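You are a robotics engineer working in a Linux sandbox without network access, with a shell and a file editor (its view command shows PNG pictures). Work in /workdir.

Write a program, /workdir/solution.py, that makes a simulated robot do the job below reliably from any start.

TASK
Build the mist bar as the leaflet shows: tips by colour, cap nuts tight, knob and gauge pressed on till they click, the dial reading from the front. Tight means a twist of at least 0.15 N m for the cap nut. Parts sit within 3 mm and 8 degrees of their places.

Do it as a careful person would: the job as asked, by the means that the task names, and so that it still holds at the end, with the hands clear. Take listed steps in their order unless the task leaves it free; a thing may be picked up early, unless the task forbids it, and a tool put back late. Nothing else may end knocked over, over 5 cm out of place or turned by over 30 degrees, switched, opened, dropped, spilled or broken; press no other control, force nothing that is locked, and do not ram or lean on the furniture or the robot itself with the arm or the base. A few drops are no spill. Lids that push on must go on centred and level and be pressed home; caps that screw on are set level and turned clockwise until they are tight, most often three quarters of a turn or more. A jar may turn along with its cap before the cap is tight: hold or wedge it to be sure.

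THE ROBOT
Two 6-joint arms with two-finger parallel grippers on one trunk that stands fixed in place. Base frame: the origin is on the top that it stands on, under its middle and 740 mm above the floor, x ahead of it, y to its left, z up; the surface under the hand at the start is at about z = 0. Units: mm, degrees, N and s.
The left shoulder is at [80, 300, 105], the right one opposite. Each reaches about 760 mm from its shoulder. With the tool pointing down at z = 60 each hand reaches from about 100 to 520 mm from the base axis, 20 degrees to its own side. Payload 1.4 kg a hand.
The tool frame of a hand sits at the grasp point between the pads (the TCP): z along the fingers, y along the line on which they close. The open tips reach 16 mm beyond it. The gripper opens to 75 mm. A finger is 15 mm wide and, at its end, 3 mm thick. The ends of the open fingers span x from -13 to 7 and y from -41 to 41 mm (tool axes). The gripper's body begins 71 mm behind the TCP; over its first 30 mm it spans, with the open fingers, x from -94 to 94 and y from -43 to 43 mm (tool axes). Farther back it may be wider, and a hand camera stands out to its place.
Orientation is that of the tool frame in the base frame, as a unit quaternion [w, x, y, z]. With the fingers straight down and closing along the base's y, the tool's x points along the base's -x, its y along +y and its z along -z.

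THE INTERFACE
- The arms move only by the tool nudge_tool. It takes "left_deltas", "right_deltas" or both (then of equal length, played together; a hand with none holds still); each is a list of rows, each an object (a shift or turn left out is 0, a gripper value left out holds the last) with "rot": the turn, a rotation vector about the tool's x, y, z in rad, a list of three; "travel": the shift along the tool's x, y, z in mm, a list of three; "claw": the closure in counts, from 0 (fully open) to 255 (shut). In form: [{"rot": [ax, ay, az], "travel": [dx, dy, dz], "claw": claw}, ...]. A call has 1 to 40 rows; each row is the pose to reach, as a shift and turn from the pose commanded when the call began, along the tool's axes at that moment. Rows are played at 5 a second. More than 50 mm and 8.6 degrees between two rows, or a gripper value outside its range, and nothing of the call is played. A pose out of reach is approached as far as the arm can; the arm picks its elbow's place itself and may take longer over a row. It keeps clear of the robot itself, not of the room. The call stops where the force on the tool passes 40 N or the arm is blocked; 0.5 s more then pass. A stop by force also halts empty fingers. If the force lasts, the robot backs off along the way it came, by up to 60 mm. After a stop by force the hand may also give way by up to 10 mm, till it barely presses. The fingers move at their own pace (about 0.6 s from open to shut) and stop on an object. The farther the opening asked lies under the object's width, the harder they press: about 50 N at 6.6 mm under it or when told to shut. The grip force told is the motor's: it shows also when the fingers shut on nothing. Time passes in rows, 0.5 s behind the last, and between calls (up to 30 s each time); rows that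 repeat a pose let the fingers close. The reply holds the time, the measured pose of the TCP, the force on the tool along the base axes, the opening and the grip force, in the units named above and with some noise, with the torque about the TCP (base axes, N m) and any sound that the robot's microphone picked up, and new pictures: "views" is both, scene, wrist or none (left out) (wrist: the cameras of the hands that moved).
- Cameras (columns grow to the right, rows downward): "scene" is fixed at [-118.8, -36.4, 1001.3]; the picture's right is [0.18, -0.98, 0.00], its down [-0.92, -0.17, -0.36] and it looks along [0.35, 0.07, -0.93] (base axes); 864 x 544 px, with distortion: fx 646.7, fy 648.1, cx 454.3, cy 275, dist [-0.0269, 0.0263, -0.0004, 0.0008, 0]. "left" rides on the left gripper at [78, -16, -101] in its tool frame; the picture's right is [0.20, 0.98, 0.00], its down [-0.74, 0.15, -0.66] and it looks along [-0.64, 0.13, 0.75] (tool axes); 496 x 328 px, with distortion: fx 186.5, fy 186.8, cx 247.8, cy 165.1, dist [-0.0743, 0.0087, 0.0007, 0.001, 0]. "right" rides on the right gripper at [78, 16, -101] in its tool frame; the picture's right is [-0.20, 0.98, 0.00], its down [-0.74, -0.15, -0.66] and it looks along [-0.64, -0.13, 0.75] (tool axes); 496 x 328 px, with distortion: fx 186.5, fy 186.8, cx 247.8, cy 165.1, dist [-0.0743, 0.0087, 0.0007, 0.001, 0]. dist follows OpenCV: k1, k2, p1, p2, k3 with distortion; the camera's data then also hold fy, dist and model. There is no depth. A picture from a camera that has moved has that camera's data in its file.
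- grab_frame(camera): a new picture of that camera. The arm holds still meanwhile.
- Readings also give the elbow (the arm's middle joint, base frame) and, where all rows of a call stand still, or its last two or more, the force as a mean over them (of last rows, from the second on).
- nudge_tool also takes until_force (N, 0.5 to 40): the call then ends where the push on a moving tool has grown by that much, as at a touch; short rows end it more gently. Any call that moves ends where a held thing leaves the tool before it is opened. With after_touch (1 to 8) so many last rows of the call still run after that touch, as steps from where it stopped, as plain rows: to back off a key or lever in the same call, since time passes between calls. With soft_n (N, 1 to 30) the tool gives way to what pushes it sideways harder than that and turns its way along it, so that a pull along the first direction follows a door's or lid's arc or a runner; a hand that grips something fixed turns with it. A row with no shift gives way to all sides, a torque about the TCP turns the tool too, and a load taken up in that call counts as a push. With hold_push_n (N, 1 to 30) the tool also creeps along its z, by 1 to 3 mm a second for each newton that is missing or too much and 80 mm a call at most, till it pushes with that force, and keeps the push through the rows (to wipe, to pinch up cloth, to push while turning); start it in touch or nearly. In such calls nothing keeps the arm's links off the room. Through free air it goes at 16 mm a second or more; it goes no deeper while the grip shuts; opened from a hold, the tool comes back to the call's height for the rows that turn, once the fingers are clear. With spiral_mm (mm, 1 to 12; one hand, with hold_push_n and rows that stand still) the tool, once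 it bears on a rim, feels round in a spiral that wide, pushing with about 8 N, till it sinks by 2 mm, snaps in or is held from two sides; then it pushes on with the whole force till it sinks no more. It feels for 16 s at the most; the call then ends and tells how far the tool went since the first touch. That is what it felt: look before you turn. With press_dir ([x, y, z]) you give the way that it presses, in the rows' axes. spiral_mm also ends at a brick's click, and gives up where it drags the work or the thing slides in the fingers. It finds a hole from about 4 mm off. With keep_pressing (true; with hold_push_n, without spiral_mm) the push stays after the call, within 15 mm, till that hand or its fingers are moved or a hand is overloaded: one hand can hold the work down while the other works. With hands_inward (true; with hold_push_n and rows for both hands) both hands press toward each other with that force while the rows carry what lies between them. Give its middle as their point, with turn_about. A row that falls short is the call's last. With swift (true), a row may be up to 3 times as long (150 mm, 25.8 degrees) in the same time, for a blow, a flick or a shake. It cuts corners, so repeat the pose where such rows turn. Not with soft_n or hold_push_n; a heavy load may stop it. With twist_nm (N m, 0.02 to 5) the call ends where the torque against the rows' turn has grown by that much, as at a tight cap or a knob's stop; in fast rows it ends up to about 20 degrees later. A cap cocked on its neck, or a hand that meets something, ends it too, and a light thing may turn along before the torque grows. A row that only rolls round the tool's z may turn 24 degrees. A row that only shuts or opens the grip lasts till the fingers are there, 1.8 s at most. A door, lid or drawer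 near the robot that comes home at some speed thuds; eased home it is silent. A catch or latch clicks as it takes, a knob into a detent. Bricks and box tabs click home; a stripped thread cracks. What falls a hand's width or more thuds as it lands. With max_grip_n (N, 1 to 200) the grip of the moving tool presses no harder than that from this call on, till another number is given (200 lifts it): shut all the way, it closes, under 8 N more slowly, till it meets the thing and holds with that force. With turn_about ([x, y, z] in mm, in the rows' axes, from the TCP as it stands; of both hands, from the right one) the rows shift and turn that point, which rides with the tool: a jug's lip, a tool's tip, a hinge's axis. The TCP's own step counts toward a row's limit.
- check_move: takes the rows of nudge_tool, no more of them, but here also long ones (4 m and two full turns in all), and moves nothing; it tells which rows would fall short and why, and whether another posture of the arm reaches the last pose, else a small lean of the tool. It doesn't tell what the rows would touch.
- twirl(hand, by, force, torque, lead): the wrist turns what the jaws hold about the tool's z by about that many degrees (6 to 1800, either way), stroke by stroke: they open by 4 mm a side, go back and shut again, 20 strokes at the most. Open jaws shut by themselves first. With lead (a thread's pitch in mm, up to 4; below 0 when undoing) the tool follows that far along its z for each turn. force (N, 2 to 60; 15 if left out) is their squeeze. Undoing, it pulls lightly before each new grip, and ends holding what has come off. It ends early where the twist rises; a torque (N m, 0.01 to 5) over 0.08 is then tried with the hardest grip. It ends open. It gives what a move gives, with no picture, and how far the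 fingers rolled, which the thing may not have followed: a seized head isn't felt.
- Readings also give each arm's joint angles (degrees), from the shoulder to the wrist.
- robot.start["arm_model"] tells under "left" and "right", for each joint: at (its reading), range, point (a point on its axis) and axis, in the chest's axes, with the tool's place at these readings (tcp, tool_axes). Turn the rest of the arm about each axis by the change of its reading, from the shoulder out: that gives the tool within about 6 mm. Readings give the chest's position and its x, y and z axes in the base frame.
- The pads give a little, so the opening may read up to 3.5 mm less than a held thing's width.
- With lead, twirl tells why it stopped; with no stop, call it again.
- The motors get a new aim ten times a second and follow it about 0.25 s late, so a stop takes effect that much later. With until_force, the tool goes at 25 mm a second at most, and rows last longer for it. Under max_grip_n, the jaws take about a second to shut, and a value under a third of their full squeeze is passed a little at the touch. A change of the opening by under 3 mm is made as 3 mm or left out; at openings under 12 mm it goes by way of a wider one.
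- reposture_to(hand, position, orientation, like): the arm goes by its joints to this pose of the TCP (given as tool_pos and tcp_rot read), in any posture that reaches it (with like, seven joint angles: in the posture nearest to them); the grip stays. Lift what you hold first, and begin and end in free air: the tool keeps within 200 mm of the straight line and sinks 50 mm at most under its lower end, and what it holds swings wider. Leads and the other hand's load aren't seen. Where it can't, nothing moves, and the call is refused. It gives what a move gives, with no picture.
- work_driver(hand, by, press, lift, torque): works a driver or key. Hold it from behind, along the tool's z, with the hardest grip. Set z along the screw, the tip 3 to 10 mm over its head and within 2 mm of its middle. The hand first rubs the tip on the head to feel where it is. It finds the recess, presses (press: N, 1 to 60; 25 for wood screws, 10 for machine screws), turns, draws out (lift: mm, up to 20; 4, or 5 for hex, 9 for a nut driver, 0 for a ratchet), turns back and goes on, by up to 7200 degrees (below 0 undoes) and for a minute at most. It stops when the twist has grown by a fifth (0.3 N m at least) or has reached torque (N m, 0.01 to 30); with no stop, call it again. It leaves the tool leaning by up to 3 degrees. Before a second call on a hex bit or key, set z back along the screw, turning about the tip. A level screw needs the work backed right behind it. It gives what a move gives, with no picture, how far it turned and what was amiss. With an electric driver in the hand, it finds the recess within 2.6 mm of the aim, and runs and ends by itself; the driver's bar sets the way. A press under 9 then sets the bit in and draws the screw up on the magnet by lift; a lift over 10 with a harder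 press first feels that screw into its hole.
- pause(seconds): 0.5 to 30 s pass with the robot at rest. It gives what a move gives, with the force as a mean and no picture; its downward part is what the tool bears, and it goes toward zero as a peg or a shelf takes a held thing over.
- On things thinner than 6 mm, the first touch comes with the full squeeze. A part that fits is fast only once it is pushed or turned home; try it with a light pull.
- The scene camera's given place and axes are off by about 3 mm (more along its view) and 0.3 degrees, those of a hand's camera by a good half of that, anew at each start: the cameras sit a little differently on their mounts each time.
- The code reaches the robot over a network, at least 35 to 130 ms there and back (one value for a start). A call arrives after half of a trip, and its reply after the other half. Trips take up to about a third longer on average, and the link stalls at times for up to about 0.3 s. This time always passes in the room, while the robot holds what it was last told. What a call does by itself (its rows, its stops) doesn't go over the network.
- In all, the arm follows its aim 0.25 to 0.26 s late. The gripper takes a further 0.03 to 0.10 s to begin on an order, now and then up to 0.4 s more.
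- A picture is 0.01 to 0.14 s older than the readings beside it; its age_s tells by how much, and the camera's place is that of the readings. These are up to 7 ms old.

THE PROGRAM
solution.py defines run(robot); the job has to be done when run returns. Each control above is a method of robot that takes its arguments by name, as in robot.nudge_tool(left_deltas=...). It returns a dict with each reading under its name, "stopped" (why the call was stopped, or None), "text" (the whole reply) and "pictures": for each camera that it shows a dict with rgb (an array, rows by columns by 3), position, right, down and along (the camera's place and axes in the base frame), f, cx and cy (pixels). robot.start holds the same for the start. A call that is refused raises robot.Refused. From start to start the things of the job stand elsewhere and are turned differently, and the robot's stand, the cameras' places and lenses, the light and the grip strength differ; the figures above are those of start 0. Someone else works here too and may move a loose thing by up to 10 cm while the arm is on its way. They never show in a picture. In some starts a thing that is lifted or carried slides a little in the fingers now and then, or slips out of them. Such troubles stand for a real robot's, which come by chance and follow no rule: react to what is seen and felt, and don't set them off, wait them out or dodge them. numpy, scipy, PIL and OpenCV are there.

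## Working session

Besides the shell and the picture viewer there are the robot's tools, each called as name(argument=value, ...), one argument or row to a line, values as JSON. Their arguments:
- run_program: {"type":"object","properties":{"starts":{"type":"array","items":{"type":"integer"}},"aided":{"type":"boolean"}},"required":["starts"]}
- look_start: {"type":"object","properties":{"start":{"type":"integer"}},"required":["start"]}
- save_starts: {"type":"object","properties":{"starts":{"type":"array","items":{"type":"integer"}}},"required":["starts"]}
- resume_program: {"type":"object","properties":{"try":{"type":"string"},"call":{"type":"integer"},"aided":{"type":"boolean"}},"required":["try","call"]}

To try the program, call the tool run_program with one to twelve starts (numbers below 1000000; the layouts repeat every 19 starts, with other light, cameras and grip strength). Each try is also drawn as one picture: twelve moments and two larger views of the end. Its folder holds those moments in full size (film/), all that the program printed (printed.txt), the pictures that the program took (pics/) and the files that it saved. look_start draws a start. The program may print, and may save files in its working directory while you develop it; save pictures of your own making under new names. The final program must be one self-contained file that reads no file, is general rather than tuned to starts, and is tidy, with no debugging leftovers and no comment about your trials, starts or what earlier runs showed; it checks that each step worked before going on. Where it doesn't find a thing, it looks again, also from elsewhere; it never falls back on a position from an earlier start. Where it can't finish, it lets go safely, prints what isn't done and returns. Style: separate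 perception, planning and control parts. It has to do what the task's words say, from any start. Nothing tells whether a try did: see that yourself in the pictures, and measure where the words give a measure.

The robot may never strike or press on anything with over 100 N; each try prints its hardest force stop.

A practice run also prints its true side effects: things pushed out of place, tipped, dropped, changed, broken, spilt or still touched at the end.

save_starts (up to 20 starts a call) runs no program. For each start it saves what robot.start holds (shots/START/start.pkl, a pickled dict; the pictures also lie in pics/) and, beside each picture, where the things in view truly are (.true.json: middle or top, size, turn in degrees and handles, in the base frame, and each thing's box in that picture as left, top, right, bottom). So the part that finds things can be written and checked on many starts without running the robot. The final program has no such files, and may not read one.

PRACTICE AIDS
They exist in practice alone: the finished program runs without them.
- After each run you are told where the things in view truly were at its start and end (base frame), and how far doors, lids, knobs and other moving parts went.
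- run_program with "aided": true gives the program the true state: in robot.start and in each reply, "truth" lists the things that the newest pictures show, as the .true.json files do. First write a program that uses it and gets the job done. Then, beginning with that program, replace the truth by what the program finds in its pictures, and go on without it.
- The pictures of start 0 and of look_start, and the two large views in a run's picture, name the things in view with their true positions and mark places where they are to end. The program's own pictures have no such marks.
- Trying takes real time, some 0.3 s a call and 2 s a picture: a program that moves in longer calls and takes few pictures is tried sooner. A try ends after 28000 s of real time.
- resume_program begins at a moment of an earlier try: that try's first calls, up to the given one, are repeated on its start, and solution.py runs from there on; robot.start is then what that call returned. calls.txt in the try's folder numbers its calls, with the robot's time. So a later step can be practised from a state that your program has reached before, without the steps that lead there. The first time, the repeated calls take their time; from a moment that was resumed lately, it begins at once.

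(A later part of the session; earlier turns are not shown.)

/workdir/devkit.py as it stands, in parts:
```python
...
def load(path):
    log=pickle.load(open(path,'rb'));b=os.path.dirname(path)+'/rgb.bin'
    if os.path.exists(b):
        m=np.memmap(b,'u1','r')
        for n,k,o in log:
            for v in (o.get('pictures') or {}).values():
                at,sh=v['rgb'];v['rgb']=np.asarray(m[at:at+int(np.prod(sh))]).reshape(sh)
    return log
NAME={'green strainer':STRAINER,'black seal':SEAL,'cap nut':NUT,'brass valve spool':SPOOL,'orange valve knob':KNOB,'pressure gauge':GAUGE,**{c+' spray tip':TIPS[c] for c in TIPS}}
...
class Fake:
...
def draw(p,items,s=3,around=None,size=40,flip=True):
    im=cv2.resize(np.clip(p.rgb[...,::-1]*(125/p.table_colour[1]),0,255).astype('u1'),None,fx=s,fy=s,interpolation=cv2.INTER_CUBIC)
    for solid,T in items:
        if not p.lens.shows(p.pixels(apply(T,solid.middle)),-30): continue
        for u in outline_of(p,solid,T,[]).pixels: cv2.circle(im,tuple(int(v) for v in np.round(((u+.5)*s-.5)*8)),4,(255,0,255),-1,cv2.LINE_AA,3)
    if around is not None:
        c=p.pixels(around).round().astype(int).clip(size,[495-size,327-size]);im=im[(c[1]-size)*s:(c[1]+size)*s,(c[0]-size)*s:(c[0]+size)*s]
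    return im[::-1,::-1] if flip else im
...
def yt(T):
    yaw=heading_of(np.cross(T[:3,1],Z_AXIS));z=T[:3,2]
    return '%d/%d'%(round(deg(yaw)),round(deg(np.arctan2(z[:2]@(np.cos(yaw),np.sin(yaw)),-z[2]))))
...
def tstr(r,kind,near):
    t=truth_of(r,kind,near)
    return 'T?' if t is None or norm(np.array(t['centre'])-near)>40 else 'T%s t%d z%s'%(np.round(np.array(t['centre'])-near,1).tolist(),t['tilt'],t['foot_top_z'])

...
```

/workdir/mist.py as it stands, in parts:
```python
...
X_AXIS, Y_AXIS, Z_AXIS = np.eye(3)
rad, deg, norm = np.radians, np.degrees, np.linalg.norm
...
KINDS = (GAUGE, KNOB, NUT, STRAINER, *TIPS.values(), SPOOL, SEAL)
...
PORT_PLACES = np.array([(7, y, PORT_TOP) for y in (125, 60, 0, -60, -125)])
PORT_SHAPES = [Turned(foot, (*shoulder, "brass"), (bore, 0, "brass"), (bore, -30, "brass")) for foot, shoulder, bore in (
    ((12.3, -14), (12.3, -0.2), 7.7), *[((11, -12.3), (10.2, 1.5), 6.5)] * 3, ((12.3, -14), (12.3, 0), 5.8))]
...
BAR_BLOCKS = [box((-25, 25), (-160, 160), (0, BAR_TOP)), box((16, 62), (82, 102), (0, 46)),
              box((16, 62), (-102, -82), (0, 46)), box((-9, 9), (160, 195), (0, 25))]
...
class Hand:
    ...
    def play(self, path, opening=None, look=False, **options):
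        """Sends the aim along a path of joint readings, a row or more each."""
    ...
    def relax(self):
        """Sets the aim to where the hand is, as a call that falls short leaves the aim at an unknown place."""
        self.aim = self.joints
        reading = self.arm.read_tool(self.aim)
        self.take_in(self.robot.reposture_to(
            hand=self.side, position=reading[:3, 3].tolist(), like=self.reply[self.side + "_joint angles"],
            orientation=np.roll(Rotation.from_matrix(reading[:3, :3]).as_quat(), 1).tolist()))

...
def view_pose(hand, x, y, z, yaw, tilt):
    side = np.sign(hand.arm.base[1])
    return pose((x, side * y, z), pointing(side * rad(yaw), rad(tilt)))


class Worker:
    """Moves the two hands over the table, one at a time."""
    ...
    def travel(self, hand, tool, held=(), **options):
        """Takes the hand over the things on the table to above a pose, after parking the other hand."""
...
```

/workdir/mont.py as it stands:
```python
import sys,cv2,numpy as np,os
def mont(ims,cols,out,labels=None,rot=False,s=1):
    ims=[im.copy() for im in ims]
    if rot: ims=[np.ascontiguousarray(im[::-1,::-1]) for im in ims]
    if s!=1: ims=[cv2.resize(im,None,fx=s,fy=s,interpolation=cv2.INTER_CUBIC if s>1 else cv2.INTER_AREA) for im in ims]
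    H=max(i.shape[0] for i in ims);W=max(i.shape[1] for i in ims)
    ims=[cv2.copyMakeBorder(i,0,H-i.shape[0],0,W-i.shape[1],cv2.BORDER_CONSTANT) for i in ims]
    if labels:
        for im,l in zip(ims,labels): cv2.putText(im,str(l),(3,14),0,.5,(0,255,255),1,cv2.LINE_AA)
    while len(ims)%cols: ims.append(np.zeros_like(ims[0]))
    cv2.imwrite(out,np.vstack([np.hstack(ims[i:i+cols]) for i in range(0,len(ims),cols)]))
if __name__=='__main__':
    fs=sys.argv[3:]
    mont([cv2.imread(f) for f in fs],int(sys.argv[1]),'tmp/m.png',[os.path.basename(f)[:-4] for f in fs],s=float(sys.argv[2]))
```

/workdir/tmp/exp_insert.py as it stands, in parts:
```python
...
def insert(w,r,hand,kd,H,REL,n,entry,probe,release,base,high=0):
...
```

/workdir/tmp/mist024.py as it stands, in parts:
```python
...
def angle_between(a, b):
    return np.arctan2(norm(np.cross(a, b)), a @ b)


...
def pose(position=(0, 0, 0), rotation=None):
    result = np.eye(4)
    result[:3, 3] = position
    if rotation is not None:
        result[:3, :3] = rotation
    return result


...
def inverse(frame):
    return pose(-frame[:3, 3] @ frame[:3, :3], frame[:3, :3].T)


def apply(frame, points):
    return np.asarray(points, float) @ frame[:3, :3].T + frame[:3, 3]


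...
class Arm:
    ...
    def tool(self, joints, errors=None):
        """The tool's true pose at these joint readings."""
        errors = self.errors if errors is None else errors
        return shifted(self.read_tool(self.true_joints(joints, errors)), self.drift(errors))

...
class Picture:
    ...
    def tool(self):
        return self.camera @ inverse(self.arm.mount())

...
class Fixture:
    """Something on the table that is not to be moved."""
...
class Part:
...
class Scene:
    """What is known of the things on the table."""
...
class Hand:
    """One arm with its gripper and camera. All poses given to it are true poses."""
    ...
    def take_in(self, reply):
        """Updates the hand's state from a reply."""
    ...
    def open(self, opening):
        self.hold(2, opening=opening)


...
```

```bash
cd /workdir && cat > x3.py <<'E'
import sys
from devkit import *
for k in '01':
    out=pickle.load(open(f'tmp/aims{k}.pkl','rb'))
    for side in ('left','right'):
        rows=np.array([(i,n!='nudge_tool',*deg(aim-q)) for i,s,aim,q,F,M,n in out if s==side])
        print(k,side,'repostures at',rows[rows[:,1]>0,0].astype(int)[[0,-1]])
        for a in range(0,min(len(rows),480),40): print('  ',int(rows[a,0]),np.median(rows[a:a+40,2:],0))
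out=pickle.load(open(f'tmp/aims0.pkl','rb'))
for i,s,aim,q,F,M,n in out:
    if 563<i<580 or 717<=i<728: print(i,s[0],n[:4],deg(aim-q),deg(q).round(1))
E
OMP_NUM_THREADS=1 python x3.py | cut -c1-200
```

```text
0 left repostures at [518 807]
   1 [-0.01 -0.03 -0.04  0.04  0.09 -0.01]
   54 [ 0.05  0.07  0.   -0.13  0.04  0.03]
   119 [ 0.06  0.07 -0.15  0.02  0.05  0.06]
   159 [ 0.02  0.04 -0.07  0.04  0.02  0.02]
   199 [ 0.08  0.02 -0.12  0.15  0.03  0.15]
   310 [ 0.11  0.1  -0.18  0.16  0.11  0.18]
   442 [ 0.1   0.38 -0.24  0.11  0.09  0.02]
   482 [ 0.1   0.26 -0.21  0.12  0.02 -0.03]
   525 [ 0.    0.01 -0.   -0.    0.    0.06]
   578 [ 0.32 -0.53  0.55 -0.04 -0.08  0.16]
   758 [ 0.31 -0.46  0.9  -0.19 -0.36  0.04]
   798 [ 0.05  0.62 -0.13  0.11 -0.05 -0.05]
0 right repostures at [647 707]
   8 [ 0.02 -0.    0.08 -0.11  0.04  0.04]
   210 [ 0.05 -0.04 -0.01  0.22 -0.    0.02]
   277 [ 0.03 -0.1   0.09  0.11 -0.01  0.21]
   345 [ 0.01 -0.06 -0.1   0.09 -0.06  0.06]
   413 [-0.04  0.01  0.    0.08 -0.06  0.08]
   592 [-0.13  0.14 -0.16  0.14 -0.17  0.21]
   632 [-0.02  0.   -0.02  0.01 -0.   -0.01]
   680 [ 0.    0.02 -0.04  0.03 -0.01 -0.05]
   861 [-0.01 -0.1   0.01  0.21  0.08  0.02]
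   1087 [-0.03 -0.19  0.03  0.04 -0.01 -0.04]
   1153 [ 0.    0.32  0.33 -0.46  0.15 -0.03]
1 left repostures at [350 792]
   1 [-0.01  0.04 -0.04  0.04  0.06 -0.03]
   81 [-0.01  0.02  0.09 -0.08 -0.03 -0.  ]
   121 [ 0.07  0.06  0.1  -0.09  0.01  0.03]
   307 [ 0.04  0.07  0.03 -0.04 -0.11 -0.08]
   347 [ 0.    0.   -0.    0.    0.    0.05]
   402 [ 0.14 -0.34  0.21  0.04 -0.54  0.14]
   720 [ 0.08 -0.11  0.12  0.03 -0.89  0.1 ]
   760 [ 0.09  0.08  0.03 -0.02 -0.63  0.06]
   801 [-0.02  0.61 -0.26  0.34  0.11 -0.04]
   841 [-0.06  0.18 -0.31  0.28  0.07 -0.06]
   894 [-0.    0.17 -0.08  0.27  0.17 -0.01]
1 right repostures at [448 676]
   8 [ 0.09  0.    0.06 -0.01  0.16  0.09]
   132 [ 0.02  0.06 -0.08 -0.01 -0.03  0.04]
   172 [ 0.   -0.04  0.04  0.01  0.06  0.  ]
   212 [ 0.02 -0.03  0.08 -0.16 -0.08 -0.  ]
   252 [ 0.05 -0.34  0.02  0.1  -0.    0.04]
   425 [ 0.13 -0.21  0.32  0.02  0.01  0.05]
   466 [-0.02 -0.   -0.03  0.03 -0.08 -0.02]
   514 [-0.    0.    0.    0.   -0.   -0.03]
   562 [ 0.02 -0.14  0.2  -0.21 -0.    0.06]
   602 [-0.01 -0.17  0.17 -0.12  0.   -0.03]
   649 [-0.01 -0.09 -0.03  0.01  0.   -0.07]
   892 [-0.02  0.08  0.06  0.01  0.14 -0.02]
564 l nudg [-0.    0.19 -0.13  0.11  0.26  0.16] [39.5 33.2 72.9 67.1 99.3 37. ]
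565 l nudg [ 0.06  0.12  0.03 -0.5   0.13  0.41] [39.4 33.3 72.8 67.7 99.5 36.7]
567 l repo [-0.01  0.05 -0.11  0.14  0.1   0.22] [39.4 33.1 72.9 67.4 99.2 35.2]
568 l nudg [0. 0. 0. 0. 0. 0.] [39.4 33.1 72.9 67.4 99.2 35.2]
569 l nudg [-0.01  0.02 -0.03  0.01 -0.   -0.01] [39.4 33.1 73.  67.4 99.2 35.2]
571 l nudg [-0.09  0.12  0.28 -0.23  0.43  0.4 ] [39.6 33.3 72.5 67.4 99.2 36.7]
572 l nudg [ 0.04  0.03  0.35 -0.72 -0.21  0.19] [39.4 33.3 72.4 67.9 99.8 36.9]
573 l nudg [ 0.02 -0.05  0.08 -0.09 -0.09  0.02] [39.4 33.4 72.4 68.  99.9 36.9]
574 l nudg [ 0. -0.  0. -0.  0.  0.] [39.4 33.4 72.4 68.  99.9 36.9]
575 l nudg [ 0. -0.  0. -0.  0.  0.] [39.4 33.4 72.4 68.  99.9 36.9]
576 l nudg [-0.04 -0.05 -0.42  0.45  0.05  0.08] [39.5 33.4 67.1 73.3 99.8 36.8]
577 l nudg [ 0.01  0.33 -0.64  0.6   0.01  0.13] [39.4 33.4 64.6 75.7 99.9 36.8]
578 l nudg [-0.21 -0.72  0.81  0.18 -0.37 -0.45] [-17.4  -9.5 109.8  80.8  92.7   0.7]
579 r nudg [-0.14  1.39 -2.44  1.63  0.16  0.23] [65.2 50.4 35.2 79.1 91.3  5.4]
717 r nudg [ 0.08  0.23 -0.74  0.55  0.    0.02] [ 44.   30.4  69.2  68.6  82.4 -45. ]
718 r nudg [ 0.09 -0.35 -0.13  0.51  0.34  0.66] [-21.4 -13.7 113.1  76.4  90.3  -1.1]
719 l nudg [ 0.56  0.28 -1.03  0.62 -0.06  0.25] [73.5 48.9 38.9 83.1 92.  -3.6]
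720 l nudg [ 0.81 -0.76  0.28 -0.2   0.21  0.69] [73.8 47.  54.  69.8 92.2 -3.5]
721 l nudg [ 0.81 -0.89  0.85 -0.74  0.14  0.53] [73.9 46.9 58.1 65.5 92.4 -2.9]
722 l nudg [ 0.39  0.17 -0.44  0.39 -0.27  0.25] [73.5 47.  58.5 65.4 91.6 -3.1]
723 l nudg [ 0.47 -0.24  0.24 -0.13 -0.51  0.21] [73.  46.9 58.3 65.1 91.2 -3.3]
724 l nudg [ 0.71  0.04 -0.05  0.04  0.17  0.25] [73.4 47.2 57.8 65.5 92.3 -3.2]
725 l nudg [ 0.8  -0.35  0.42 -0.34  0.22  0.47] [73.5 47.3 57.8 65.5 92.3 -3.2]
726 l nudg [ 0.7  -0.65  0.1   0.06  0.1   0.37] [74.  47.1 58.8 64.8 92.4 -2.8]
727 l nudg [ 0.78 -0.66  0.27 -0.27  0.    0.41] [73.9 47.1 58.6 65.1 92.5 -2.9]
```

```bash
cd /workdir && cat > solution.py <<'E'
import sys
sys.path.insert(0,'/workdir')
import devkit,mist,pickle
from mist import *
def bias(h,n=6,size=1.0):
    a=h.aim.copy();d=[]
    for i in range(n):
        h.play([a+rad(size)*(-1)**i*np.array([1,1,-1,1,1,1])]);d.append(deg(h.aim-h.joints))
    h.play([a]);d=np.array(d)
    return d.mean(0),(d[::2]-d[1::2]).mean(0)/2,(d[::2].std(0)+d[1::2].std(0))/2
def run(robot):
    mist.trace=lambda *a:None;mist.calls=lambda:0
    w=Worker(robot);L,R=w.hands;rng=np.random.default_rng(0)
    for v in [(260,300,135,0,0),(350,50,135,-30,0),(200,-50,135,-80,10),(330,200,135,40,20)]:
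        w.travel(L,view_pose(L,*v));print('arrive',*bias(L))
        L.relax();print(' relax',bias(L)[0])
        a=L.aim.copy()
        for i in range(40): L.play([a+rad(rng.normal(size=6)*.3)])
        L.play([a]);print(' 40 small',bias(L)[0])
        L.aim=L.aim+rad([.3,-.3,.3,.6,-.6,.5]);print(' corrupt',bias(L)[0])
        L.relax();print(' relax',bias(L)[0])
E
```

```text
(no output)
```

run_program(
  starts=[0],
  aided=true,
)

```text
start 0: the program ran to its end; ended at 258 s after 316 calls; force stops 0; side effects: none; picture: runs/025_start0/film.png
truly, at the start (base frame, mm): green strainer middle [447.0, 53.0, 18.0], turned 67.0 degrees; black seal middle [138.0, 180.0, 14.0], turned -104.0 degrees; red spray tip middle [247.0, -274.0, 13.0], turned -104.0 degrees; green strainer middle [157.0, 232.0, 8.0], turned 3.0 degrees; black seal middle [124.0, 127.0, 14.0], turned -104.0 degrees; yellow spray tip middle [274.0, -187.0, 13.0], turned 83.0 degrees; green strainer middle [334.0, 148.0, 18.0], turned -13.0 degrees; black seal middle [110.0, 74.0, 14.0], turned -104.0 degrees; blue spray tip middle [260.0, -221.0, 13.0], turned -104.0 degrees; brass valve spool middle [188.0, -139.0, 19.0], turned 89.0 degrees; cap nut middle [277.0, 121.0, 13.0], turned -172.0 degrees; cap nut middle [277.0, 33.0, 13.0], turned -97.0 degrees; cap nut middle [252.0, -33.0, 13.0], turned 89.0 degrees; orange valve knob middle [387.0, 363.0, 9.0], turned 127.0 degrees; pressure gauge middle [309.0, -274.0, 23.0], turned -104.0 degrees; tip board middle [291.0, -229.0, 7.0], turned -104.0 degrees
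truly, at the end (base frame, mm): green strainer middle [447.0, 53.0, 18.0], turned 67.0 degrees; black seal middle [138.0, 180.0, 14.0], turned -104.0 degrees; red spray tip middle [247.0, -274.0, 13.0], turned -104.0 degrees; green strainer middle [157.0, 232.0, 8.0], turned 3.0 degrees; black seal middle [124.0, 127.0, 14.0], turned -104.0 degrees; yellow spray tip middle [274.0, -187.0, 13.0], turned 83.0 degrees; green strainer middle [334.0, 148.0, 18.0], turned -13.0 degrees; black seal middle [110.0, 74.0, 14.0], turned -104.0 degrees; blue spray tip middle [260.0, -221.0, 13.0], turned -104.0 degrees; brass valve spool middle [188.0, -139.0, 19.0], turned 89.0 degrees; cap nut middle [277.0, 121.0, 13.0], turned -172.0 degrees; cap nut middle [277.0, 33.0, 13.0], turned -97.0 degrees; cap nut middle [252.0, -33.0, 13.0], turned 89.0 degrees; orange valve knob middle [387.0, 363.0, 9.0], turned 127.0 degrees; pressure gauge middle [309.0, -274.0, 23.0], turned -104.0 degrees; tip board middle [291.0, -229.0, 7.0], turned -104.0 degrees
arrive [-0.01  0.02 -0.09  0.09 -0.02 -0.03] [ 0.11  0.14 -0.25  0.18  0.28  0.15] [0.12 0.09 0.09 0.11 0.12 0.12]
 relax [ 0.04  0.04 -0.11  0.09 -0.06  0.08]
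 40 small [-0.15  0.05 -0.11  0.17 -0.12 -0.04]
 corrupt [ 0.18 -0.22  0.23  0.69 -0.66  0.57]
 relax [-0.08  0.05 -0.12  0.12 -0.1  -0.03]
arrive [-0.04  0.55 -1.01  0.56 -0.06  0.02] [ 0.15  0.91 -1.02  0.84  0.28  0.24] [0.06 0.12 0.09 0.09 0.16 0.07]
 relax [-0.05  0.44 -0.89  0.61  0.03 -0.07]
 40 small [ 0.05  0.14 -0.48  0.34  0.02  0.12]
 corrupt [ 0.3   0.02 -0.5   1.12 -0.66  0.5 ]
 relax [-0.03  0.02 -0.33  0.25 -0.06 -0.03]
arrive [-0.    0.1  -0.52  0.41 -0.08  0.11] [ 0.19  0.39 -0.25  0.2   0.31  0.15] [0.07 0.1  0.2  0.21 0.17 0.06]
 relax [-0.02  0.16 -0.34  0.21  0.01  0.1 ]
 40 small [ 0.04  0.35 -0.49  0.22 -0.07  0.01]
 corrupt [ 0.24 -0.26  0.19  0.61 -0.69  0.39]
 relax [-0.01  0.04 -0.15  0.13 -0.11  0.01]
arrive [-0.14  0.15 -0.21  0.01 -0.05 -0.08] [ 0.16  0.29 -0.27  0.19  0.29  0.02] [0.08 0.12 0.21 0.18 0.1  0.09]
 relax [-0.12  0.1  -0.11  0.02 -0.11 -0.11]
 40 small [ 0.06  0.09 -0.15  0.08 -0.04  0.05]
 corrupt [ 0.17 -0.19  0.18  0.54 -0.73  0.26]
 relax [ 0.06 -0.04 -0.03  0.16 -0.    0.15]
```

```bash
cd /workdir && cat >> devkit.py <<'E'

def holds(run):
    """each hold of a run: dict with kind, note, and the list of (picture, note, truth)"""
    log=load(f'/workdir/runs/{run}/log.pkl');notes=pickle.load(open(f'/workdir/runs/{run}/notes.pkl','rb'));out=[]
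    def pic(h,i):
        while not (log[i][2].get('pictures') or {}).get(h.side): i-=1
        h.take_in(log[i][2]);h.picture.call=i;return h.picture
    for n in notes:
        if n['tag']=='hold':
            h=Hand(Fake(log[0][2]),n['side']);h.arm.errors=n['errors'];kind=KINDS[n['kind']]
            sc=Scene([h.arm]);sc.bar=Fixture([(b,pose()) for b in BAR_BLOCKS]+list(zip(PORT_SHAPES,map(pose,PORT_PLACES))),n['bar'])
            sc.stacks=[[Part(KINDS[k],p) for k,p in s] for s in n['stacks']]
            out.append(dict(run=run,kind=kind,note=n,scene=sc,hand=h,seq=[],log=log))
        elif n['tag']!='seen': continue
        p=pic(h,n['call'])
        if out[-1]['seq'] and out[-1]['seq'][-1][0].call==p.call: continue
        c=apply(p.tool@n['grip'],kind.shape.middle)
        T=[t for t in log[p.call][2].get('truth') or [] if NAME.get(t['name']) is kind and norm(np.array(t['centre'])-c)<40]
        out[-1]['seq'].append((p,n,min(T,key=lambda t:norm(np.array(t['centre'])-c)) if T else None))
    return out
E
cat > x4.py <<'E'
import sys
from devkit import *
for k in range(6):
    for j,H in enumerate(holds(f'024_start{k}')):
        s=H['seq'][:5]
        est=[round(deg(angle_between((p.tool@n['grip'])[:3,2],Z_AXIS))) for p,n,t in s];tr=[t['tilt'] if t else -1 for p,n,t in s]
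        alld=[abs(deg(angle_between((p.tool@n['grip'])[:3,2],Z_AXIS))-t['tilt']) for p,n,t in H['seq'] if t]
        lost=any(n.get('frame',1) is None for p,n,t in H['seq'])
        if max(alld)>7 or lost or (tr[0]<20 and max(tr)>8): print(k,j,H['kind'].name,H['note']['side'][0],s[0][0].call,len(H['seq']),'est',est,'true',tr,'maxerr',round(max(alld)),'LOST'*lost)
E
OMP_NUM_THREADS=1 python x4.py
```

```text
0 7 red tip r 210 22 est [1, 0, 16, 4, 63] true [0, 0, 1, 4, 27] maxerr 36 
0 8 yellow tip r 391 20 est [0, 0, 42, 41, 41] true [1, 1, 1, 2, 2] maxerr 41 
0 9 blue tip r 422 13 est [1, 1, 0, 0, 0] true [0, 0, 1, 1, 1] maxerr 15 
0 12 spool l 727 26 est [0, 1, 1, 8, 8] true [1, 1, 1, 1, 1] maxerr 7 
0 13 knob l 770 47 est [0, 0, 0, 23, 23] true [1, 1, 1, 1, 1] maxerr 22 
0 14 knob l 874 130 est [0, 0, 0, 0, 0] true [0, 0, 1, 1, 1] maxerr 41 LOST
1 7 yellow tip r 219 27 est [1, 1, 0, 0, 0] true [2, 2, 2, 2, 2] maxerr 39 
1 12 spool l 696 116 est [1, 1, 1, 1, 0] true [1, 1, 0, 1, 0] maxerr 8 
1 13 knob l 828 24 est [1, 1, 0, 0, 28] true [0, 0, 0, 8, 19] maxerr 9 
1 14 knob l 902 16 est [1, 1, 0, 0, 0] true [0, 0, 1, 1, 1] maxerr 34 
2 6 red tip r 189 12 est [0, 0, 1, 11, 11] true [1, 1, 1, 1, 1] maxerr 11 
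2 7 yellow tip r 212 13 est [0, 0, 5, 0, 5] true [0, 0, 1, 6, 6] maxerr 15 
2 10 cap nut l 393 9 est [0, 0, 0, 0, 1] true [0, 0, 1, 1, 0] maxerr 8 
2 13 knob l 699 30 est [1, 2, 0, 0, 0] true [1, 1, 1, 1, 1] maxerr 21 
2 15 knob l 847 64 est [1, 1, 1, 0, 0] true [0, 0, 1, 1, 1] maxerr 24 
2 16 knob l 966 166 est [3, 3, 1, 0, 33] true [0, 0, 1, 2, 2] maxerr 40 
2 17 knob l 1174 126 est [1, 1, 0, 0, 36] true [0, 0, 0, 0, 1] maxerr 35 
3 6 red tip r 180 38 est [0, 0, 0, 10, 32] true [0, 0, 0, 1, 1] maxerr 55 
3 7 yellow tip r 228 15 est [0, 0, 0, 29, 29] true [0, 0, 0, 0, 0] maxerr 29 
3 8 blue tip r 252 14 est [0, 0, 0, 0, 20] true [0, 0, 1, 1, 0] maxerr 20 
4 6 red tip r 193 17 est [0, 0, 0, 0, 0] true [0, 0, 0, 1, 1] maxerr 13 
4 7 yellow tip r 219 16 est [0, 0, 2, 0, 0] true [0, 0, 1, 3, 3] maxerr 21 
4 13 spool l 761 39 est [1, 1, 1, 0, 0] true [0, 0, 1, 1, 1] maxerr 30 
4 14 knob l 816 22 est [0, 1, 1, 0, 0] true [0, 0, 2, 1, 1] maxerr 35 
4 15 knob l 887 18 est [1, 1, 0, 0, 0] true [0, 0, 1, 1, 1] maxerr 34 
4 16 knob l 955 17 est [1, 0, 0, 1, 0] true [0, 0, 1, 1, 1] maxerr 30 
4 17 knob l 1022 22 est [0, 1, 0, 1, 1] true [0, 1, 1, 1, 1] maxerr 34 
4 18 knob l 1099 21 est [0, 0, 1, 0, 0] true [0, 0, 2, 1, 1] maxerr 35 
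4 19 knob l 1169 20 est [0, 0, 0, 0, 1] true [0, 0, 1, 1, 1] maxerr 42 
5 5 seal l 162 3 est [0, 40, 30] true [1, 1, 39] maxerr 39 
5 6 red tip r 385 31 est [3, 3, 0, 0, 0] true [3, 3, 1, 1, 1] maxerr 18 
5 7 yellow tip r 586 35 est [0, 0, 39, 30, 30] true [0, 0, 1, 9, 9] maxerr 38 
5 12 gauge r 1052 107 est [0, 0, 0, 0, 0] true [11, 11, 11, 11, 10] maxerr 11 
```

```bash
cd /workdir && cat > x5.py <<'E'
import sys
from devkit import *
ims=[];C={}
for k,j,idx in [(0,8,(0,1,2)),(3,6,(2,3,4)),(0,13,(0,2,3)),(4,14,(2,4,6)),(0,12,(0,2,3)),(1,12,(1,4,8))]:
    H=C.setdefault(k,holds(f'024_start{k}'))[j];kind=H['kind'];g=H['seq'][0][1]['grip']
    for i in idx:
        p,n,t=H['seq'][i];c=apply(p.tool@g,kind.shape.middle)
        ims.append(np.ascontiguousarray(draw(p,[(kind.shape,p.tool@g)] if i!=idx[1] else [],4,c,36)))
mont(ims,6,'tmp/m.png')
E
OMP_NUM_THREADS=1 python x5.py
```

```text
(no output)
```

View /workdir/tmp/m.png

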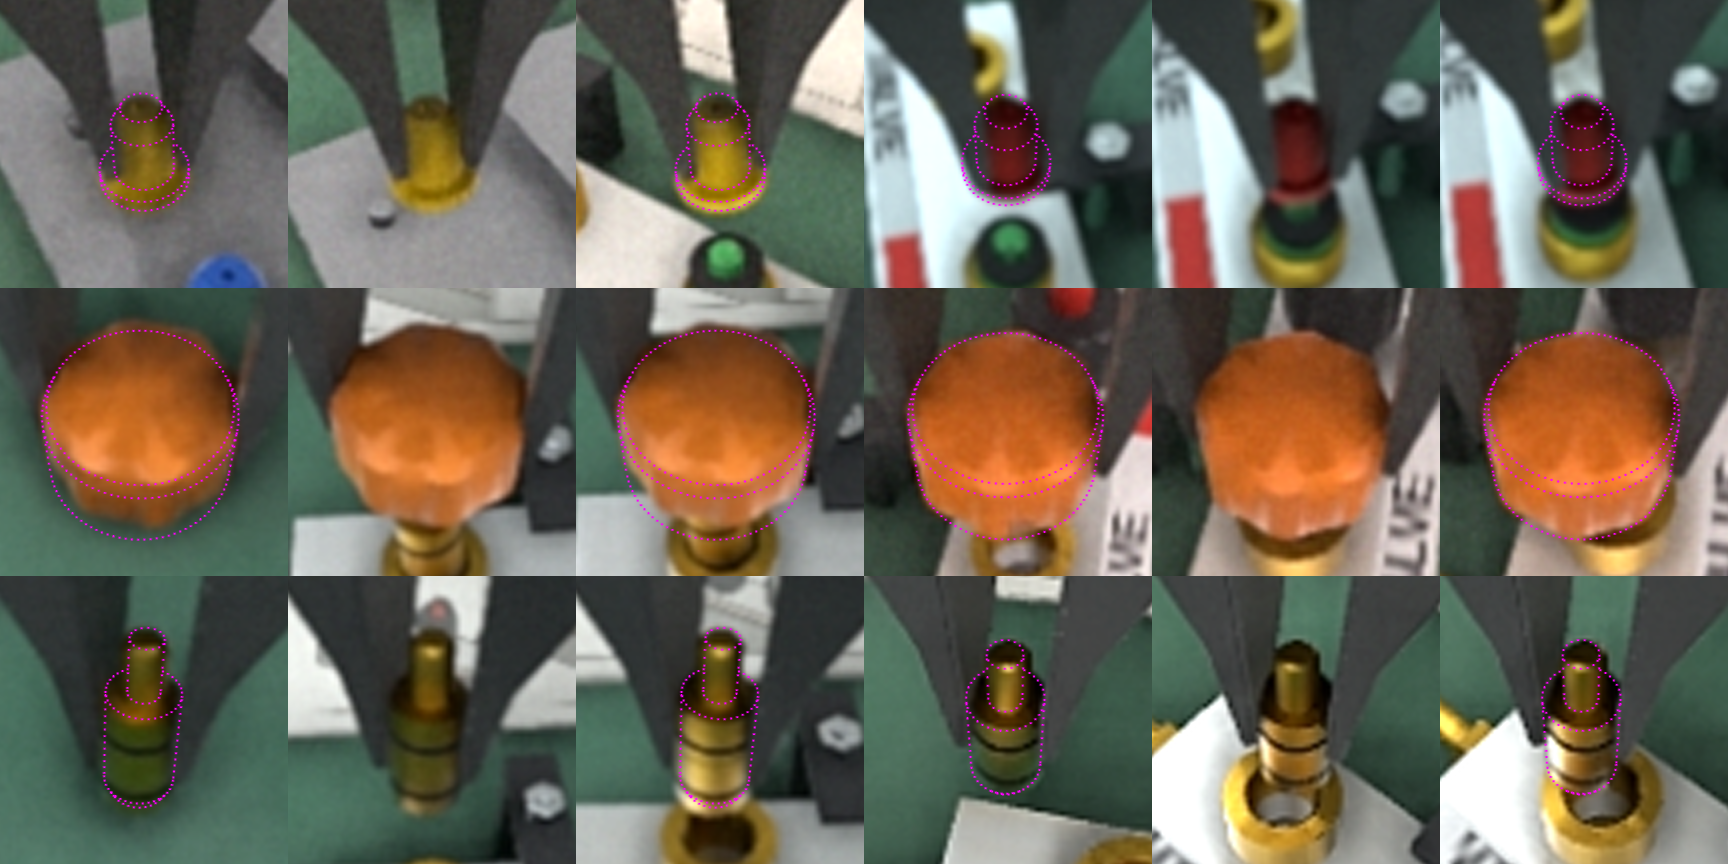

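```bash
cd /workdir && cat > x4.py <<'E'
import sys
from devkit import *
for k in range(6):
    for j,H in enumerate(holds(f'024_start{k}')):
        g=H['seq'][0][1]['grip'];s=[x for x in H['seq'] if x[2]]
        d=[t['tilt']-round(deg(angle_between((p.tool@g)[:3,2],Z_AXIS))) for p,n,t in s]
        e=[np.array(t['centre'])-apply(p.tool@g,H['kind'].shape.middle) for p,n,t in s]
        if np.abs(d[:8]).max()>3 or norm(np.diff(e[1:5],axis=0),axis=1).max(initial=0)>4.5: print(k,j,H['kind'].name,H['note']['side'][0],s[0][0].call,d[:9],np.round(e[:4]).astype(int).tolist())
E
OMP_NUM_THREADS=1 python x4.py; grep -n -i -E "slid|slip|moved|someone" runs/024_start*/calls.txt | head -5; ls runs/018_start2 runs/019_start2
```

```text
0 2 strainer l 83 [0, 0, 3, 3] [[0, -2, -3], [0, -1, -3], [2, -5, -3], [3, -4, -3]]
0 7 red tip r 210 [-1, 0, 1, -1, 21, 25, 26, 25, 26] [[4, -2, -2], [3, -3, -2], [2, -1, 1], [-1, -3, -2]]
0 12 spool l 727 [1, 0, 0, 1, 1, 0, -1, 0, -1] [[0, 3, 1], [0, 4, 1], [-6, -1, 6], [-4, 0, 6]]
1 5 seal r 166 [4, 4, 5, 4, 4, 2, 2, 2, 1] [[3, 0, -1], [3, 0, -1], [1, 1, 1], [1, -1, 1]]
1 13 knob l 828 [-1, -1, 0, 8, 19, 20, 20, 19, 19] [[1, 1, 2], [2, 1, 2], [2, 1, 2], [2, 1, 2]]
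2 1 strainer l 51 [2, 2, 3, 4, 4, 3, 3, 3, 4] [[2, 0, 1], [2, 0, 0], [0, 2, 3], [1, 1, 2]]
2 4 seal l 131 [4, 4, 3, 3, 3, 1, 1, 0, 0] [[3, 1, -2], [3, 2, -1], [2, 0, 0], [2, 0, 0]]
2 5 seal l 156 [3, 3, 3, 4, 3, 3, 3, 3, 3] [[2, 0, -1], [2, 1, -1], [2, 2, 1], [2, 3, 0]]
4 12 spool r 741 [0, 0, 3, 3] [[6, 4, 0], [6, 5, -1], [0, 0, -7], [1, 0, -7]]
5 4 seal r 137 [2, 2, 4, 4, 4, 5, 4, 3, 3] [[2, 0, -1], [2, 2, -1], [0, 2, 2], [0, 1, 2]]
5 10 spool l 980 [-1, -1, 0, 0, 0, 1, 1, 1, 0] [[-1, 2, 0], [-1, 2, 0], [-3, 1, 4], [-2, 2, 4]]
5 12 gauge r 1052 [11, 11, 11, 11, 10, 10, 9, 9, 9] [[3, 3, 0], [3, 2, 0], [4, 1, 1], [2, 2, 2]]
runs/018_start2:
calls.txt
film
film.png
log.pkl
log.txt
pics
printed.txt
shots.png
solution.py

runs/019_start2:
calls.txt
film
film.png
log.pkl
log.txt
pics
printed.txt
shots.png
solution.py
```

```bash
cd /workdir && grep -n -A14 '^seal 3' runs/024_start5/log.txt | grep -v seen_on| cut -c1-200 | head -24; echo; grep -A60 '^red tip' runs/024_start0/log.txt | grep -v seen_on | cut -c1-150 | head -24;  echo; grep -A40 '^yellow tip' runs/024_start4/log.txt | grep -v seen_on | cut -c1-150 | head -18
```

```text
53:seal 3 left -15/20 -60/20 cost 4.9 [261.63 199.88  13.85] -> [ 376.11 -121.56   53.  ] call 154
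54-  floor 8.2 err 1.1 [-3.8, 2.2, 7.3]
55-  take tries 2 miss [-0.71  0.49  0.01]
56-  closed 15.8 mid [ 0.44 -0.05 15.17] T(2.9 1.2 -1.0) t1 z12-16
57-  STOP stopped in row 7 (left hand): the force on the tool passed its limit at 40 N (the readings are from after the stop); the commanded pose is now the measured one 26.679126595172782 [] 168
58-TROUBLE the left hand was stopped: stopped in row 7 (left hand): the force on the tool passed its limit at 40 N (the readings are from after the stop); the commanded pose is now the measured one 16
59-  STOP stopped in row 17 (left hand): the held thing left the tool; the commanded pose is now the measured one 3.9807282134431614 [] 171
61-  home? T? yaw -173
62:seal 3 left 0/20 -60/20 cost 11.0 [390.89 266.28   1.85] -> [ 376.11 -121.56   53.  ] call 196
63-  floor 1.0 err 0.1 [-3.5, 0.2, 3.0]
64-  take tries 5 miss [-0.36  2.5   0.04]
65-TROUBLE the fingers did not close on the seal 209
67-  home? T? yaw -173
68-no move seal []
69:seal 3 left -30/20 -30/20 cost 13.5 [386.08 268.44   1.85] -> [ 376.11 -121.56   53.  ] call 268
70-TROUBLE the seal is not where it was 269
72-  home? T? yaw -173
73:seal 3 left 30/20 -60/20 cost 17.2 [385.52 265.92   1.85] -> [ 376.11 -121.56   53.  ] call 297
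74-  floor 1.0 err 0.3 [-0.9, 0.0, 5.6]
75-  take tries 5 miss [ 6.28  5.37 -0.05]
76-TROUBLE the fingers did not close on the seal 310
78-  home? T? yaw -173
79:seal 3 left -60/20 -30/20 cost 19.8 [386.55 268.52   1.85] -> [ 376.11 -121.56   53.  ] call 339
80-  floor 1.0 err 0.3 [-4.6, 1.6, 3.2]

red tip 1 right -30/20 60/20 cost 9.0 [ 245.99 -273.95   12.9 ] -> [376.33 101.14  57.  ] call 202
  floor 7.0 err 2.2 [-3.0, -1.0, 8.2]
  take tries 2 miss [ 0.36  0.02 -0.2 ]
  closed 9.9 mid [ 2.18 -0.09 15.41] T(2.1 -0.9 -2.1) t0 z4-22
   hover 7 (-1.8 -4.4 -6.3) lean 60 T(-3.8 0.8 -0.8) t28 z59-85
   rim z -21.0 then (-44.3 1.1 0.0) T?
   hover 7 (5.1 0.4 -0.1) lean 49 T(-19.6 4.6 23.1) t32 z78-104
  peck (4.8 1.1 9.2) [0.7, 0.4, -0.3]
  sunk 0 (4.8 1.1 9.2) tips 83.4 T(-23.9 5.6 22.5) t33 z70-96
  home? T? yaw -71
no move red tip [(array([284.68,   9.72,   6.65]), array([-0.73, -0.65, -0.24]))]
no move red tip [(array([285.4 ,   9.62,   6.65]), array([-0.72, -0.65, -0.24]))]
no move red tip [(array([284.  ,   9.15,   6.65]), array([-0.72, -0.66, -0.24]))]
no move red tip [(array([285.33,  10.31,   6.65]), array([-0.68, -0.7 , -0.24]))]
no move red tip [(array([285.55,   9.58,   6.65]), array([-0.66, -0.71, -0.24]))]
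yellow tip 2 right 60/10 45/10 cost 3.5 [ 272.7  -186.51   12.9 ] -> [376.38  41.14  57.  ] call 384
  floor 7.0 err 1.4 [-1.0, 1.6, 6.4]
  take tries 2 miss [ 1.12 -0.32  0.64]
  closed 9.9 mid [-0.08 -0.26 14.69] T(1.7 0.3 -0.3) t1 z4-23
   hover 3 (0.4 -4.0 -2.2) lean 40 T(-1.8 -0.5 8.0) t4 z70-89
   rim z 5.6 then (4.9 -4.6 -0.1) T(1.8 -0.5 3.0) t5 z62-81
   hover 4 (0.1 0.3 -1.7) lean 41 T(2.3 -0.7 2.6) t2 z64-83
  peck (-0.1 0.1 0.5) [-7.4, -7.4, -1.3]
   rim z 0.5 then (0.3 0.1 -0.0) T(2.5 -0.9 2.3) t3 z62-80

yellow tip 2 right 60/10 45/10 cost 3.1 [ 231.23 -261.08   12.9 ] -> [376.14 -60.71  57.  ] call 214
  floor 7.0 err 1.0 [-0.9, 3.1, 8.7]
  take tries 1 miss [ 0.52 -0.52  0.18]
  closed 9.9 mid [-0.54 -0.31 14.87] T(0.9 1.6 0.1) t0 z5-23
   hover 2 (0.1 -3.6 -1.4) lean 1 T(0.0 1.4 0.7) t3 z63-82
   rim z 0.1 then (0.2 -3.5 0.0) T(-0.6 0.8 0.1) t3 z62-81
   hover 3 (-0.0 -0.2 -1.5) lean 24 T(0.0 1.1 4.3) t3 z67-86
  peck (1.0 -0.4 3.8) [0.1, -1.2, 1.0]
  sunk 2 (0.2 -0.3 3.8) tips 68.0 T(0.2 -0.1 5.6) t3 z61-80
  home? T? yaw -155
no move yellow tip [(array([332.84, -60.75,   6.65]), array([ 0.73, -0.64, -0.24]))]
no move yellow tip [(array([332.84, -60.65,   6.65]), array([ 0.72, -0.65, -0.24]))]
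no move yellow tip [(array([333.57, -59.11,   6.65]), array([ 0.71, -0.66, -0.24]))]
no move yellow tip [(array([333.1 , -60.69,   6.65]), array([ 0.73, -0.64, -0.24]))]
no move yellow tip [(array([332.51, -60.76,   6.65]), array([ 0.74, -0.63, -0.24]))]
blue tip 3 right 45/0 75/0 cost 4.7 [ 255.7  -290.67   12.9 ] -> [ 376.07 -120.71   57.  ] call 387
  floor 7.0 err 0.8 [-2.0, 0.8, 6.0]
  take tries 2 miss [ 0.82  0.06 -0.22]
```

```bash
cd /workdir && cat > x1.py <<'E'
from devkit import *
log=load('runs/024_start5/log.pkl')
for i in range(162,172):
    n,k,o=log[i];print(i,n[:4],o['left_tool_pos'],np.delete(o['left_joint angles'],2),o['left_force'],o['left_width'],o['right_tool_pos'])
for k in range(6):
    log=load(f'runs/024_start{k}/log.pkl');last={}
    for i,(n,kk,o) in enumerate(log):
        for t in o.get('truth') or []:
            if 'board' in t['name'] or 'leaflet' in t['name']:
                if t['name'] in last and norm(np.array(last[t['name']][1]['centre'])-t['centre'])>2: print(k,t['name'],last[t['name']][0],i,last[t['name']][1]['centre'],t['centre'],t['yaw'])
                last[t['name']]=i,t
E
OMP_NUM_THREADS=1 python x1.py
```

```text
162 nudg [256.1, 194.1, 32.8] [ 28.2 -19.4 142.2  34.8  93.1  12.5] [-0.6, -0.1, -0.1] 15.8 [229.9, -358.3, 141.9]
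163 nudg [255.4, 194.5, 63.2] [ 28.2 -21.8 136.6  42.7  93.1  12.5] [0.4, 0.2, 0.0] 15.0 [229.9, -358.3, 141.9]
164 nudg [254.8, 195.1, 122.5] [ 28.2 -23.  123.8  56.7  93.1  12.3] [2.3, -0.7, 0.0] 15.0 [229.9, -358.2, 142.0]
165 nudg [359.0, -113.1, 121.5] [ 51.8  13.3 112.7  -9.9  81.9  -4.2] [-0.8, 1.0, 0.6] 15.0 [229.8, -358.2, 142.0]
166 nudg [356.6, -102.2, 112.5] [ 49.7  18.6 136.4 -64.6  78.3   0.2] [0.6, -1.5, -0.7] 15.0 [230.2, -358.4, 141.9]
167 repo [357.0, -102.1, 112.7] [ 49.7  18.6 136.4 -64.6  78.3   0.2] [-0.4, 1.0, -0.5] 15.0 [230.0, -358.3, 142.0]
168 nudg [357.0, -102.1, 112.6] [ 49.7  18.7 136.4 -64.6  78.3   0.2] [0.1, 1.1, -0.6] 15.0 [230.0, -358.3, 142.0]
169 nudg [291.9, 322.8, 106.7] [ -48.6   -6.3  140.5   70.     8.3 -116.5] [0.9, -0.2, -1.1] 0.0 [230.1, -358.3, 142.0]
170 repo [291.9, 322.8, 106.7] [ -48.6   -6.3  140.5   70.     8.2 -116.5] [-0.6, 0.9, -0.5] 0.0 [230.0, -358.3, 142.0]
171 nudg [291.9, 322.8, 106.7] [ -48.6   -6.3  140.5   69.9    8.2 -116.5] [0.2, -1.0, 0.5] 0.0 [230.0, -358.3, 142.0]
2 leaflet 1134 1135 [511.0, -76.0, 133.0] [536.0, -79.0, 133.0] -104.0
2 leaflet 1136 1137 [537.0, -79.0, 133.0] [539.0, -80.0, 133.0] -104.0
```

```bash
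cd /workdir && cat > x1.py <<'E'
from devkit import *
log=load('runs/024_start2/log.pkl')
for i in range(1130,1140):
    n,k,o=log[i];s=k['hand'];print(i,s,n[:4],o[s+'_tool_pos'],np.delete(o[s+'_joint angles'],2),o[s+'_force'],o[s+'_width'])
E
OMP_NUM_THREADS=1 python x1.py; grep -n -E "TROUBLE|^knob|put down" runs/024_start2/log.txt | cut -c1-140 | tail -12
```

```text
1130 left nudg [325.3, 146.1, 82.8] [ 46.6  36.1  80.5  87.4 119.6  -7.3] [-5.3, 6.2, 9.5] 32.7
1131 left nudg [326.6, 145.4, 84.8] [ 46.6  35.9  80.2  87.4 119.8  -7.5] [1.2, -0.7, 0.1] 32.7
1132 left nudg [326.3, 144.8, 84.8] [ 46.9  36.1  80.1  87.5 120.2  -7.2] [-1.8, 3.1, -0.7] 32.7
1133 left nudg [326.1, 142.0, 122.0] [ 48.3  27.   82.4  85.5 121.4 -11.4] [1.0, 0.3, -0.7] 32.7
1134 left nudg [413.3, 233.1, 137.4] [ 34.4  33.   81.2  85.5 137.4 -47.9] [-2.7, 0.3, 0.0] 32.7
1135 left nudg [419.0, 231.4, 44.6] [ 31.3  50.9  72.3  86.4 129.8 -38.9] [-3.1, 2.3, 3.1] 32.7
1136 left nudg [417.0, 231.2, 41.9] [ 31.2  51.1  72.3  86.3 129.2 -38.6] [-5.3, 2.9, 3.7] 32.7
1137 left nudg [419.6, 228.0, 39.5] [ 31.5  51.9  71.3  86.3 129.4 -38.3] [-6.8, 6.0, 5.2] 32.7
1138 left nudg [419.1, 227.0, 41.9] [ 31.7  51.5  71.4  86.4 129.4 -38. ] [-1.3, 1.6, -2.9] 32.7
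1139 left nudg [419.3, 227.6, 41.6] [ 31.6  51.6  71.4  86.4 129.5 -38.1] [-0.6, 1.1, -0.2] 42.8
259:TROUBLE the knob does not click 736
260:  put down 1.81 [0. 0. 1.] T(2.5 0.2 0.3) t0 z0-18
263:knob 0 left 0/0 -30/0 cost 1.3 [399.98 289.36   8.75] -> [325.36 164.78  48.  ] call 771
271:TROUBLE the knob does not click 805
272:  put down 1.75 [ 0.  0. -1.] T(3.6 0.9 0.3) t0 z0-18
275:knob 0 left 0/0 -30/0 cost 1.3 [415.92 256.38   8.75] -> [325.36 164.78  48.  ] call 838
310:TROUBLE the knob does not click 918
311:  put down 1.83 [0. 0. 1.] T(2.6 1.3 0.3) t0 z0-18
314:knob 0 left 30/0 -30/0 cost 3.3 [396.86 291.91   8.75] -> [325.36 164.78  48.  ] call 955
379:TROUBLE the knob does not go in 1132
380:  put down 1.78 [0. 0. 1.] T(1.5 1.6 0.2) t0 z0-18
383:knob 0 left 30/0 -30/0 cost 3.4 [424.8  258.12   8.75] -> [325.36 164.78  48.  ] call 1166
```

```bash
cd /workdir && cat > x5.py <<'E'
import sys
from devkit import *
ims=[]
for k,j,idx in [(0,7,(1,2,3,4,5,6)),(1,13,(1,2,3,4,5,6)),(5,12,(0,1,2,3,4,5))]:
    H=holds(f'024_start{k}')[j];kind=H['kind'];g=H['seq'][0][1]['grip']
    for i in idx:
        p,n,t=H['seq'][i];c=apply(p.tool@g,kind.shape.middle)
        im=np.ascontiguousarray(draw(p,[],3,c,44));cv2.putText(im,'%d t%d'%(p.call,t['tilt']),(3,18),0,.6,(0,255,255),1,cv2.LINE_AA);ims.append(im)
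        print(p.call,t['tilt'],yt(p.tool),p.tool[:3,3].round(),apply(inverse(p.tool),t['centre']).round(1),t['foot_top_z'],p.opening)
mont(ims,6,'tmp/m.png')
E
OMP_NUM_THREADS=1 python x5.py; grep -E "^(strainer|seal|red|yellow|blue|cap|spool|knob|gauge)|T\(.* t1[0-9]" runs/018_start2/log.txt runs/019_start2/log.txt | cut -c1-150 | grep -B1 -E " t1[0-9]" | head -14
```

```text
211 0 -30/20 [ 240. -270.   60.] [-1.2 -1.5 19.2] [33.0, 51.0] 9.9
213 1 60/20 [374.  98. 114.] [ 1.8 -2.5 14.5] [90.0, 109.0] 9.9
214 4 60/15 [377. 103.  83.] [ 6.  -0.7 16.4] [57.0, 76.0] 9.9
215 27 60/14 [379. 107.  72.] [-1.7 -2.6  1.7] [58.0, 84.0] 9.9
216 28 60/16 [379. 110.  89.] [10.5 -0.4 15.2] [58.0, 84.0] 9.9
217 28 60/17 [382. 118.  82.] [10.  -1.1 15.1] [52.0, 78.0] 9.9
829 0 -15/1 [363. 201.  48.] [-1.3  1.9 10.6] [28.0, 46.0] 33.1
831 0 30/1 [375.  64. 109.] [-1.5  0.5 10.7] [89.0, 107.0] 33.1
832 8 30/1 [376.  64.  96.] [-1.9  0.8 10.2] [74.0, 98.0] 33.1
833 19 30/1 [374.  63.  93.] [-3.7  0.4  9.6] [67.0, 99.0] 33.1
834 20 30/0 [373.  63.  92.] [-3.9 -0.3  9.5] [66.0, 99.0] 33.1
835 20 30/0 [373.  63.  92.] [-4.6 -0.2  9.2] [66.0, 99.0] 33.1
1052 11 6/0 [ 246. -334.   40.] [-2.   2.7 17.2] [-1.0, 47.0] 40.3
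1053 11 6/0 [ 246. -333.   69.] [-2.   2.2 17.1] [28.0, 76.0] 40.3
1055 11 12/0 [ 376. -185.  124.] [-3.1  1.1 16.7] [83.0, 132.0] 40.3
1056 11 12/0 [ 377. -186.   93.] [-1.4  2.  15.8] [53.0, 101.0] 40.3
1057 10 12/-1 [ 376. -187.   86.] [-1.7  2.1 15.8] [46.0, 94.0] 40.3
1058 11 12/0 [ 376. -184.   86.] [-2.2  1.1 15.6] [46.0, 94.0] 40.2
runs/018_start2/log.txt:yellow tip 2 left -120/10 -45/10 call 252
runs/018_start2/log.txt:   hover 2 (-0.9 -3.7 -1.9) lean 24 T(2.8 0.5 5.0) t14 z66-89
runs/018_start2/log.txt:   rim z 3.4 then (1.0 -3.9 -0.1) T(4.7 0.3 1.8) t15 z60-84
runs/018_start2/log.txt:   hover 2 (0.1 -0.1 -2.7) lean 25 T(3.9 -0.3 2.2) t15 z63-86
runs/018_start2/log.txt:  sunk 0 (-1.2 0.5 4.2) tips 68.9 T(5.0 1.3 1.9) t15 z56-80
runs/018_start2/log.txt:blue tip 3 right 105/0 -15/0 call 278
runs/018_start2/log.txt:   hover 1 (-0.0 -3.7 -3.5) lean 6 T(1.5 -0.6 4.7) t19 z67-92
runs/018_start2/log.txt:   rim z 3.7 then (2.4 -2.8 0.1) T(2.7 -0.1 1.2) t19 z60-84
runs/018_start2/log.txt:   hover 2 (0.2 0.0 -2.1) lean 5 T(1.7 -0.3 2.1) t18 z63-86
runs/018_start2/log.txt:  sunk 0 (0.3 -0.4 4.1) tips 64.1 T(4.8 -1.1 1.3) t19 z56-80
```

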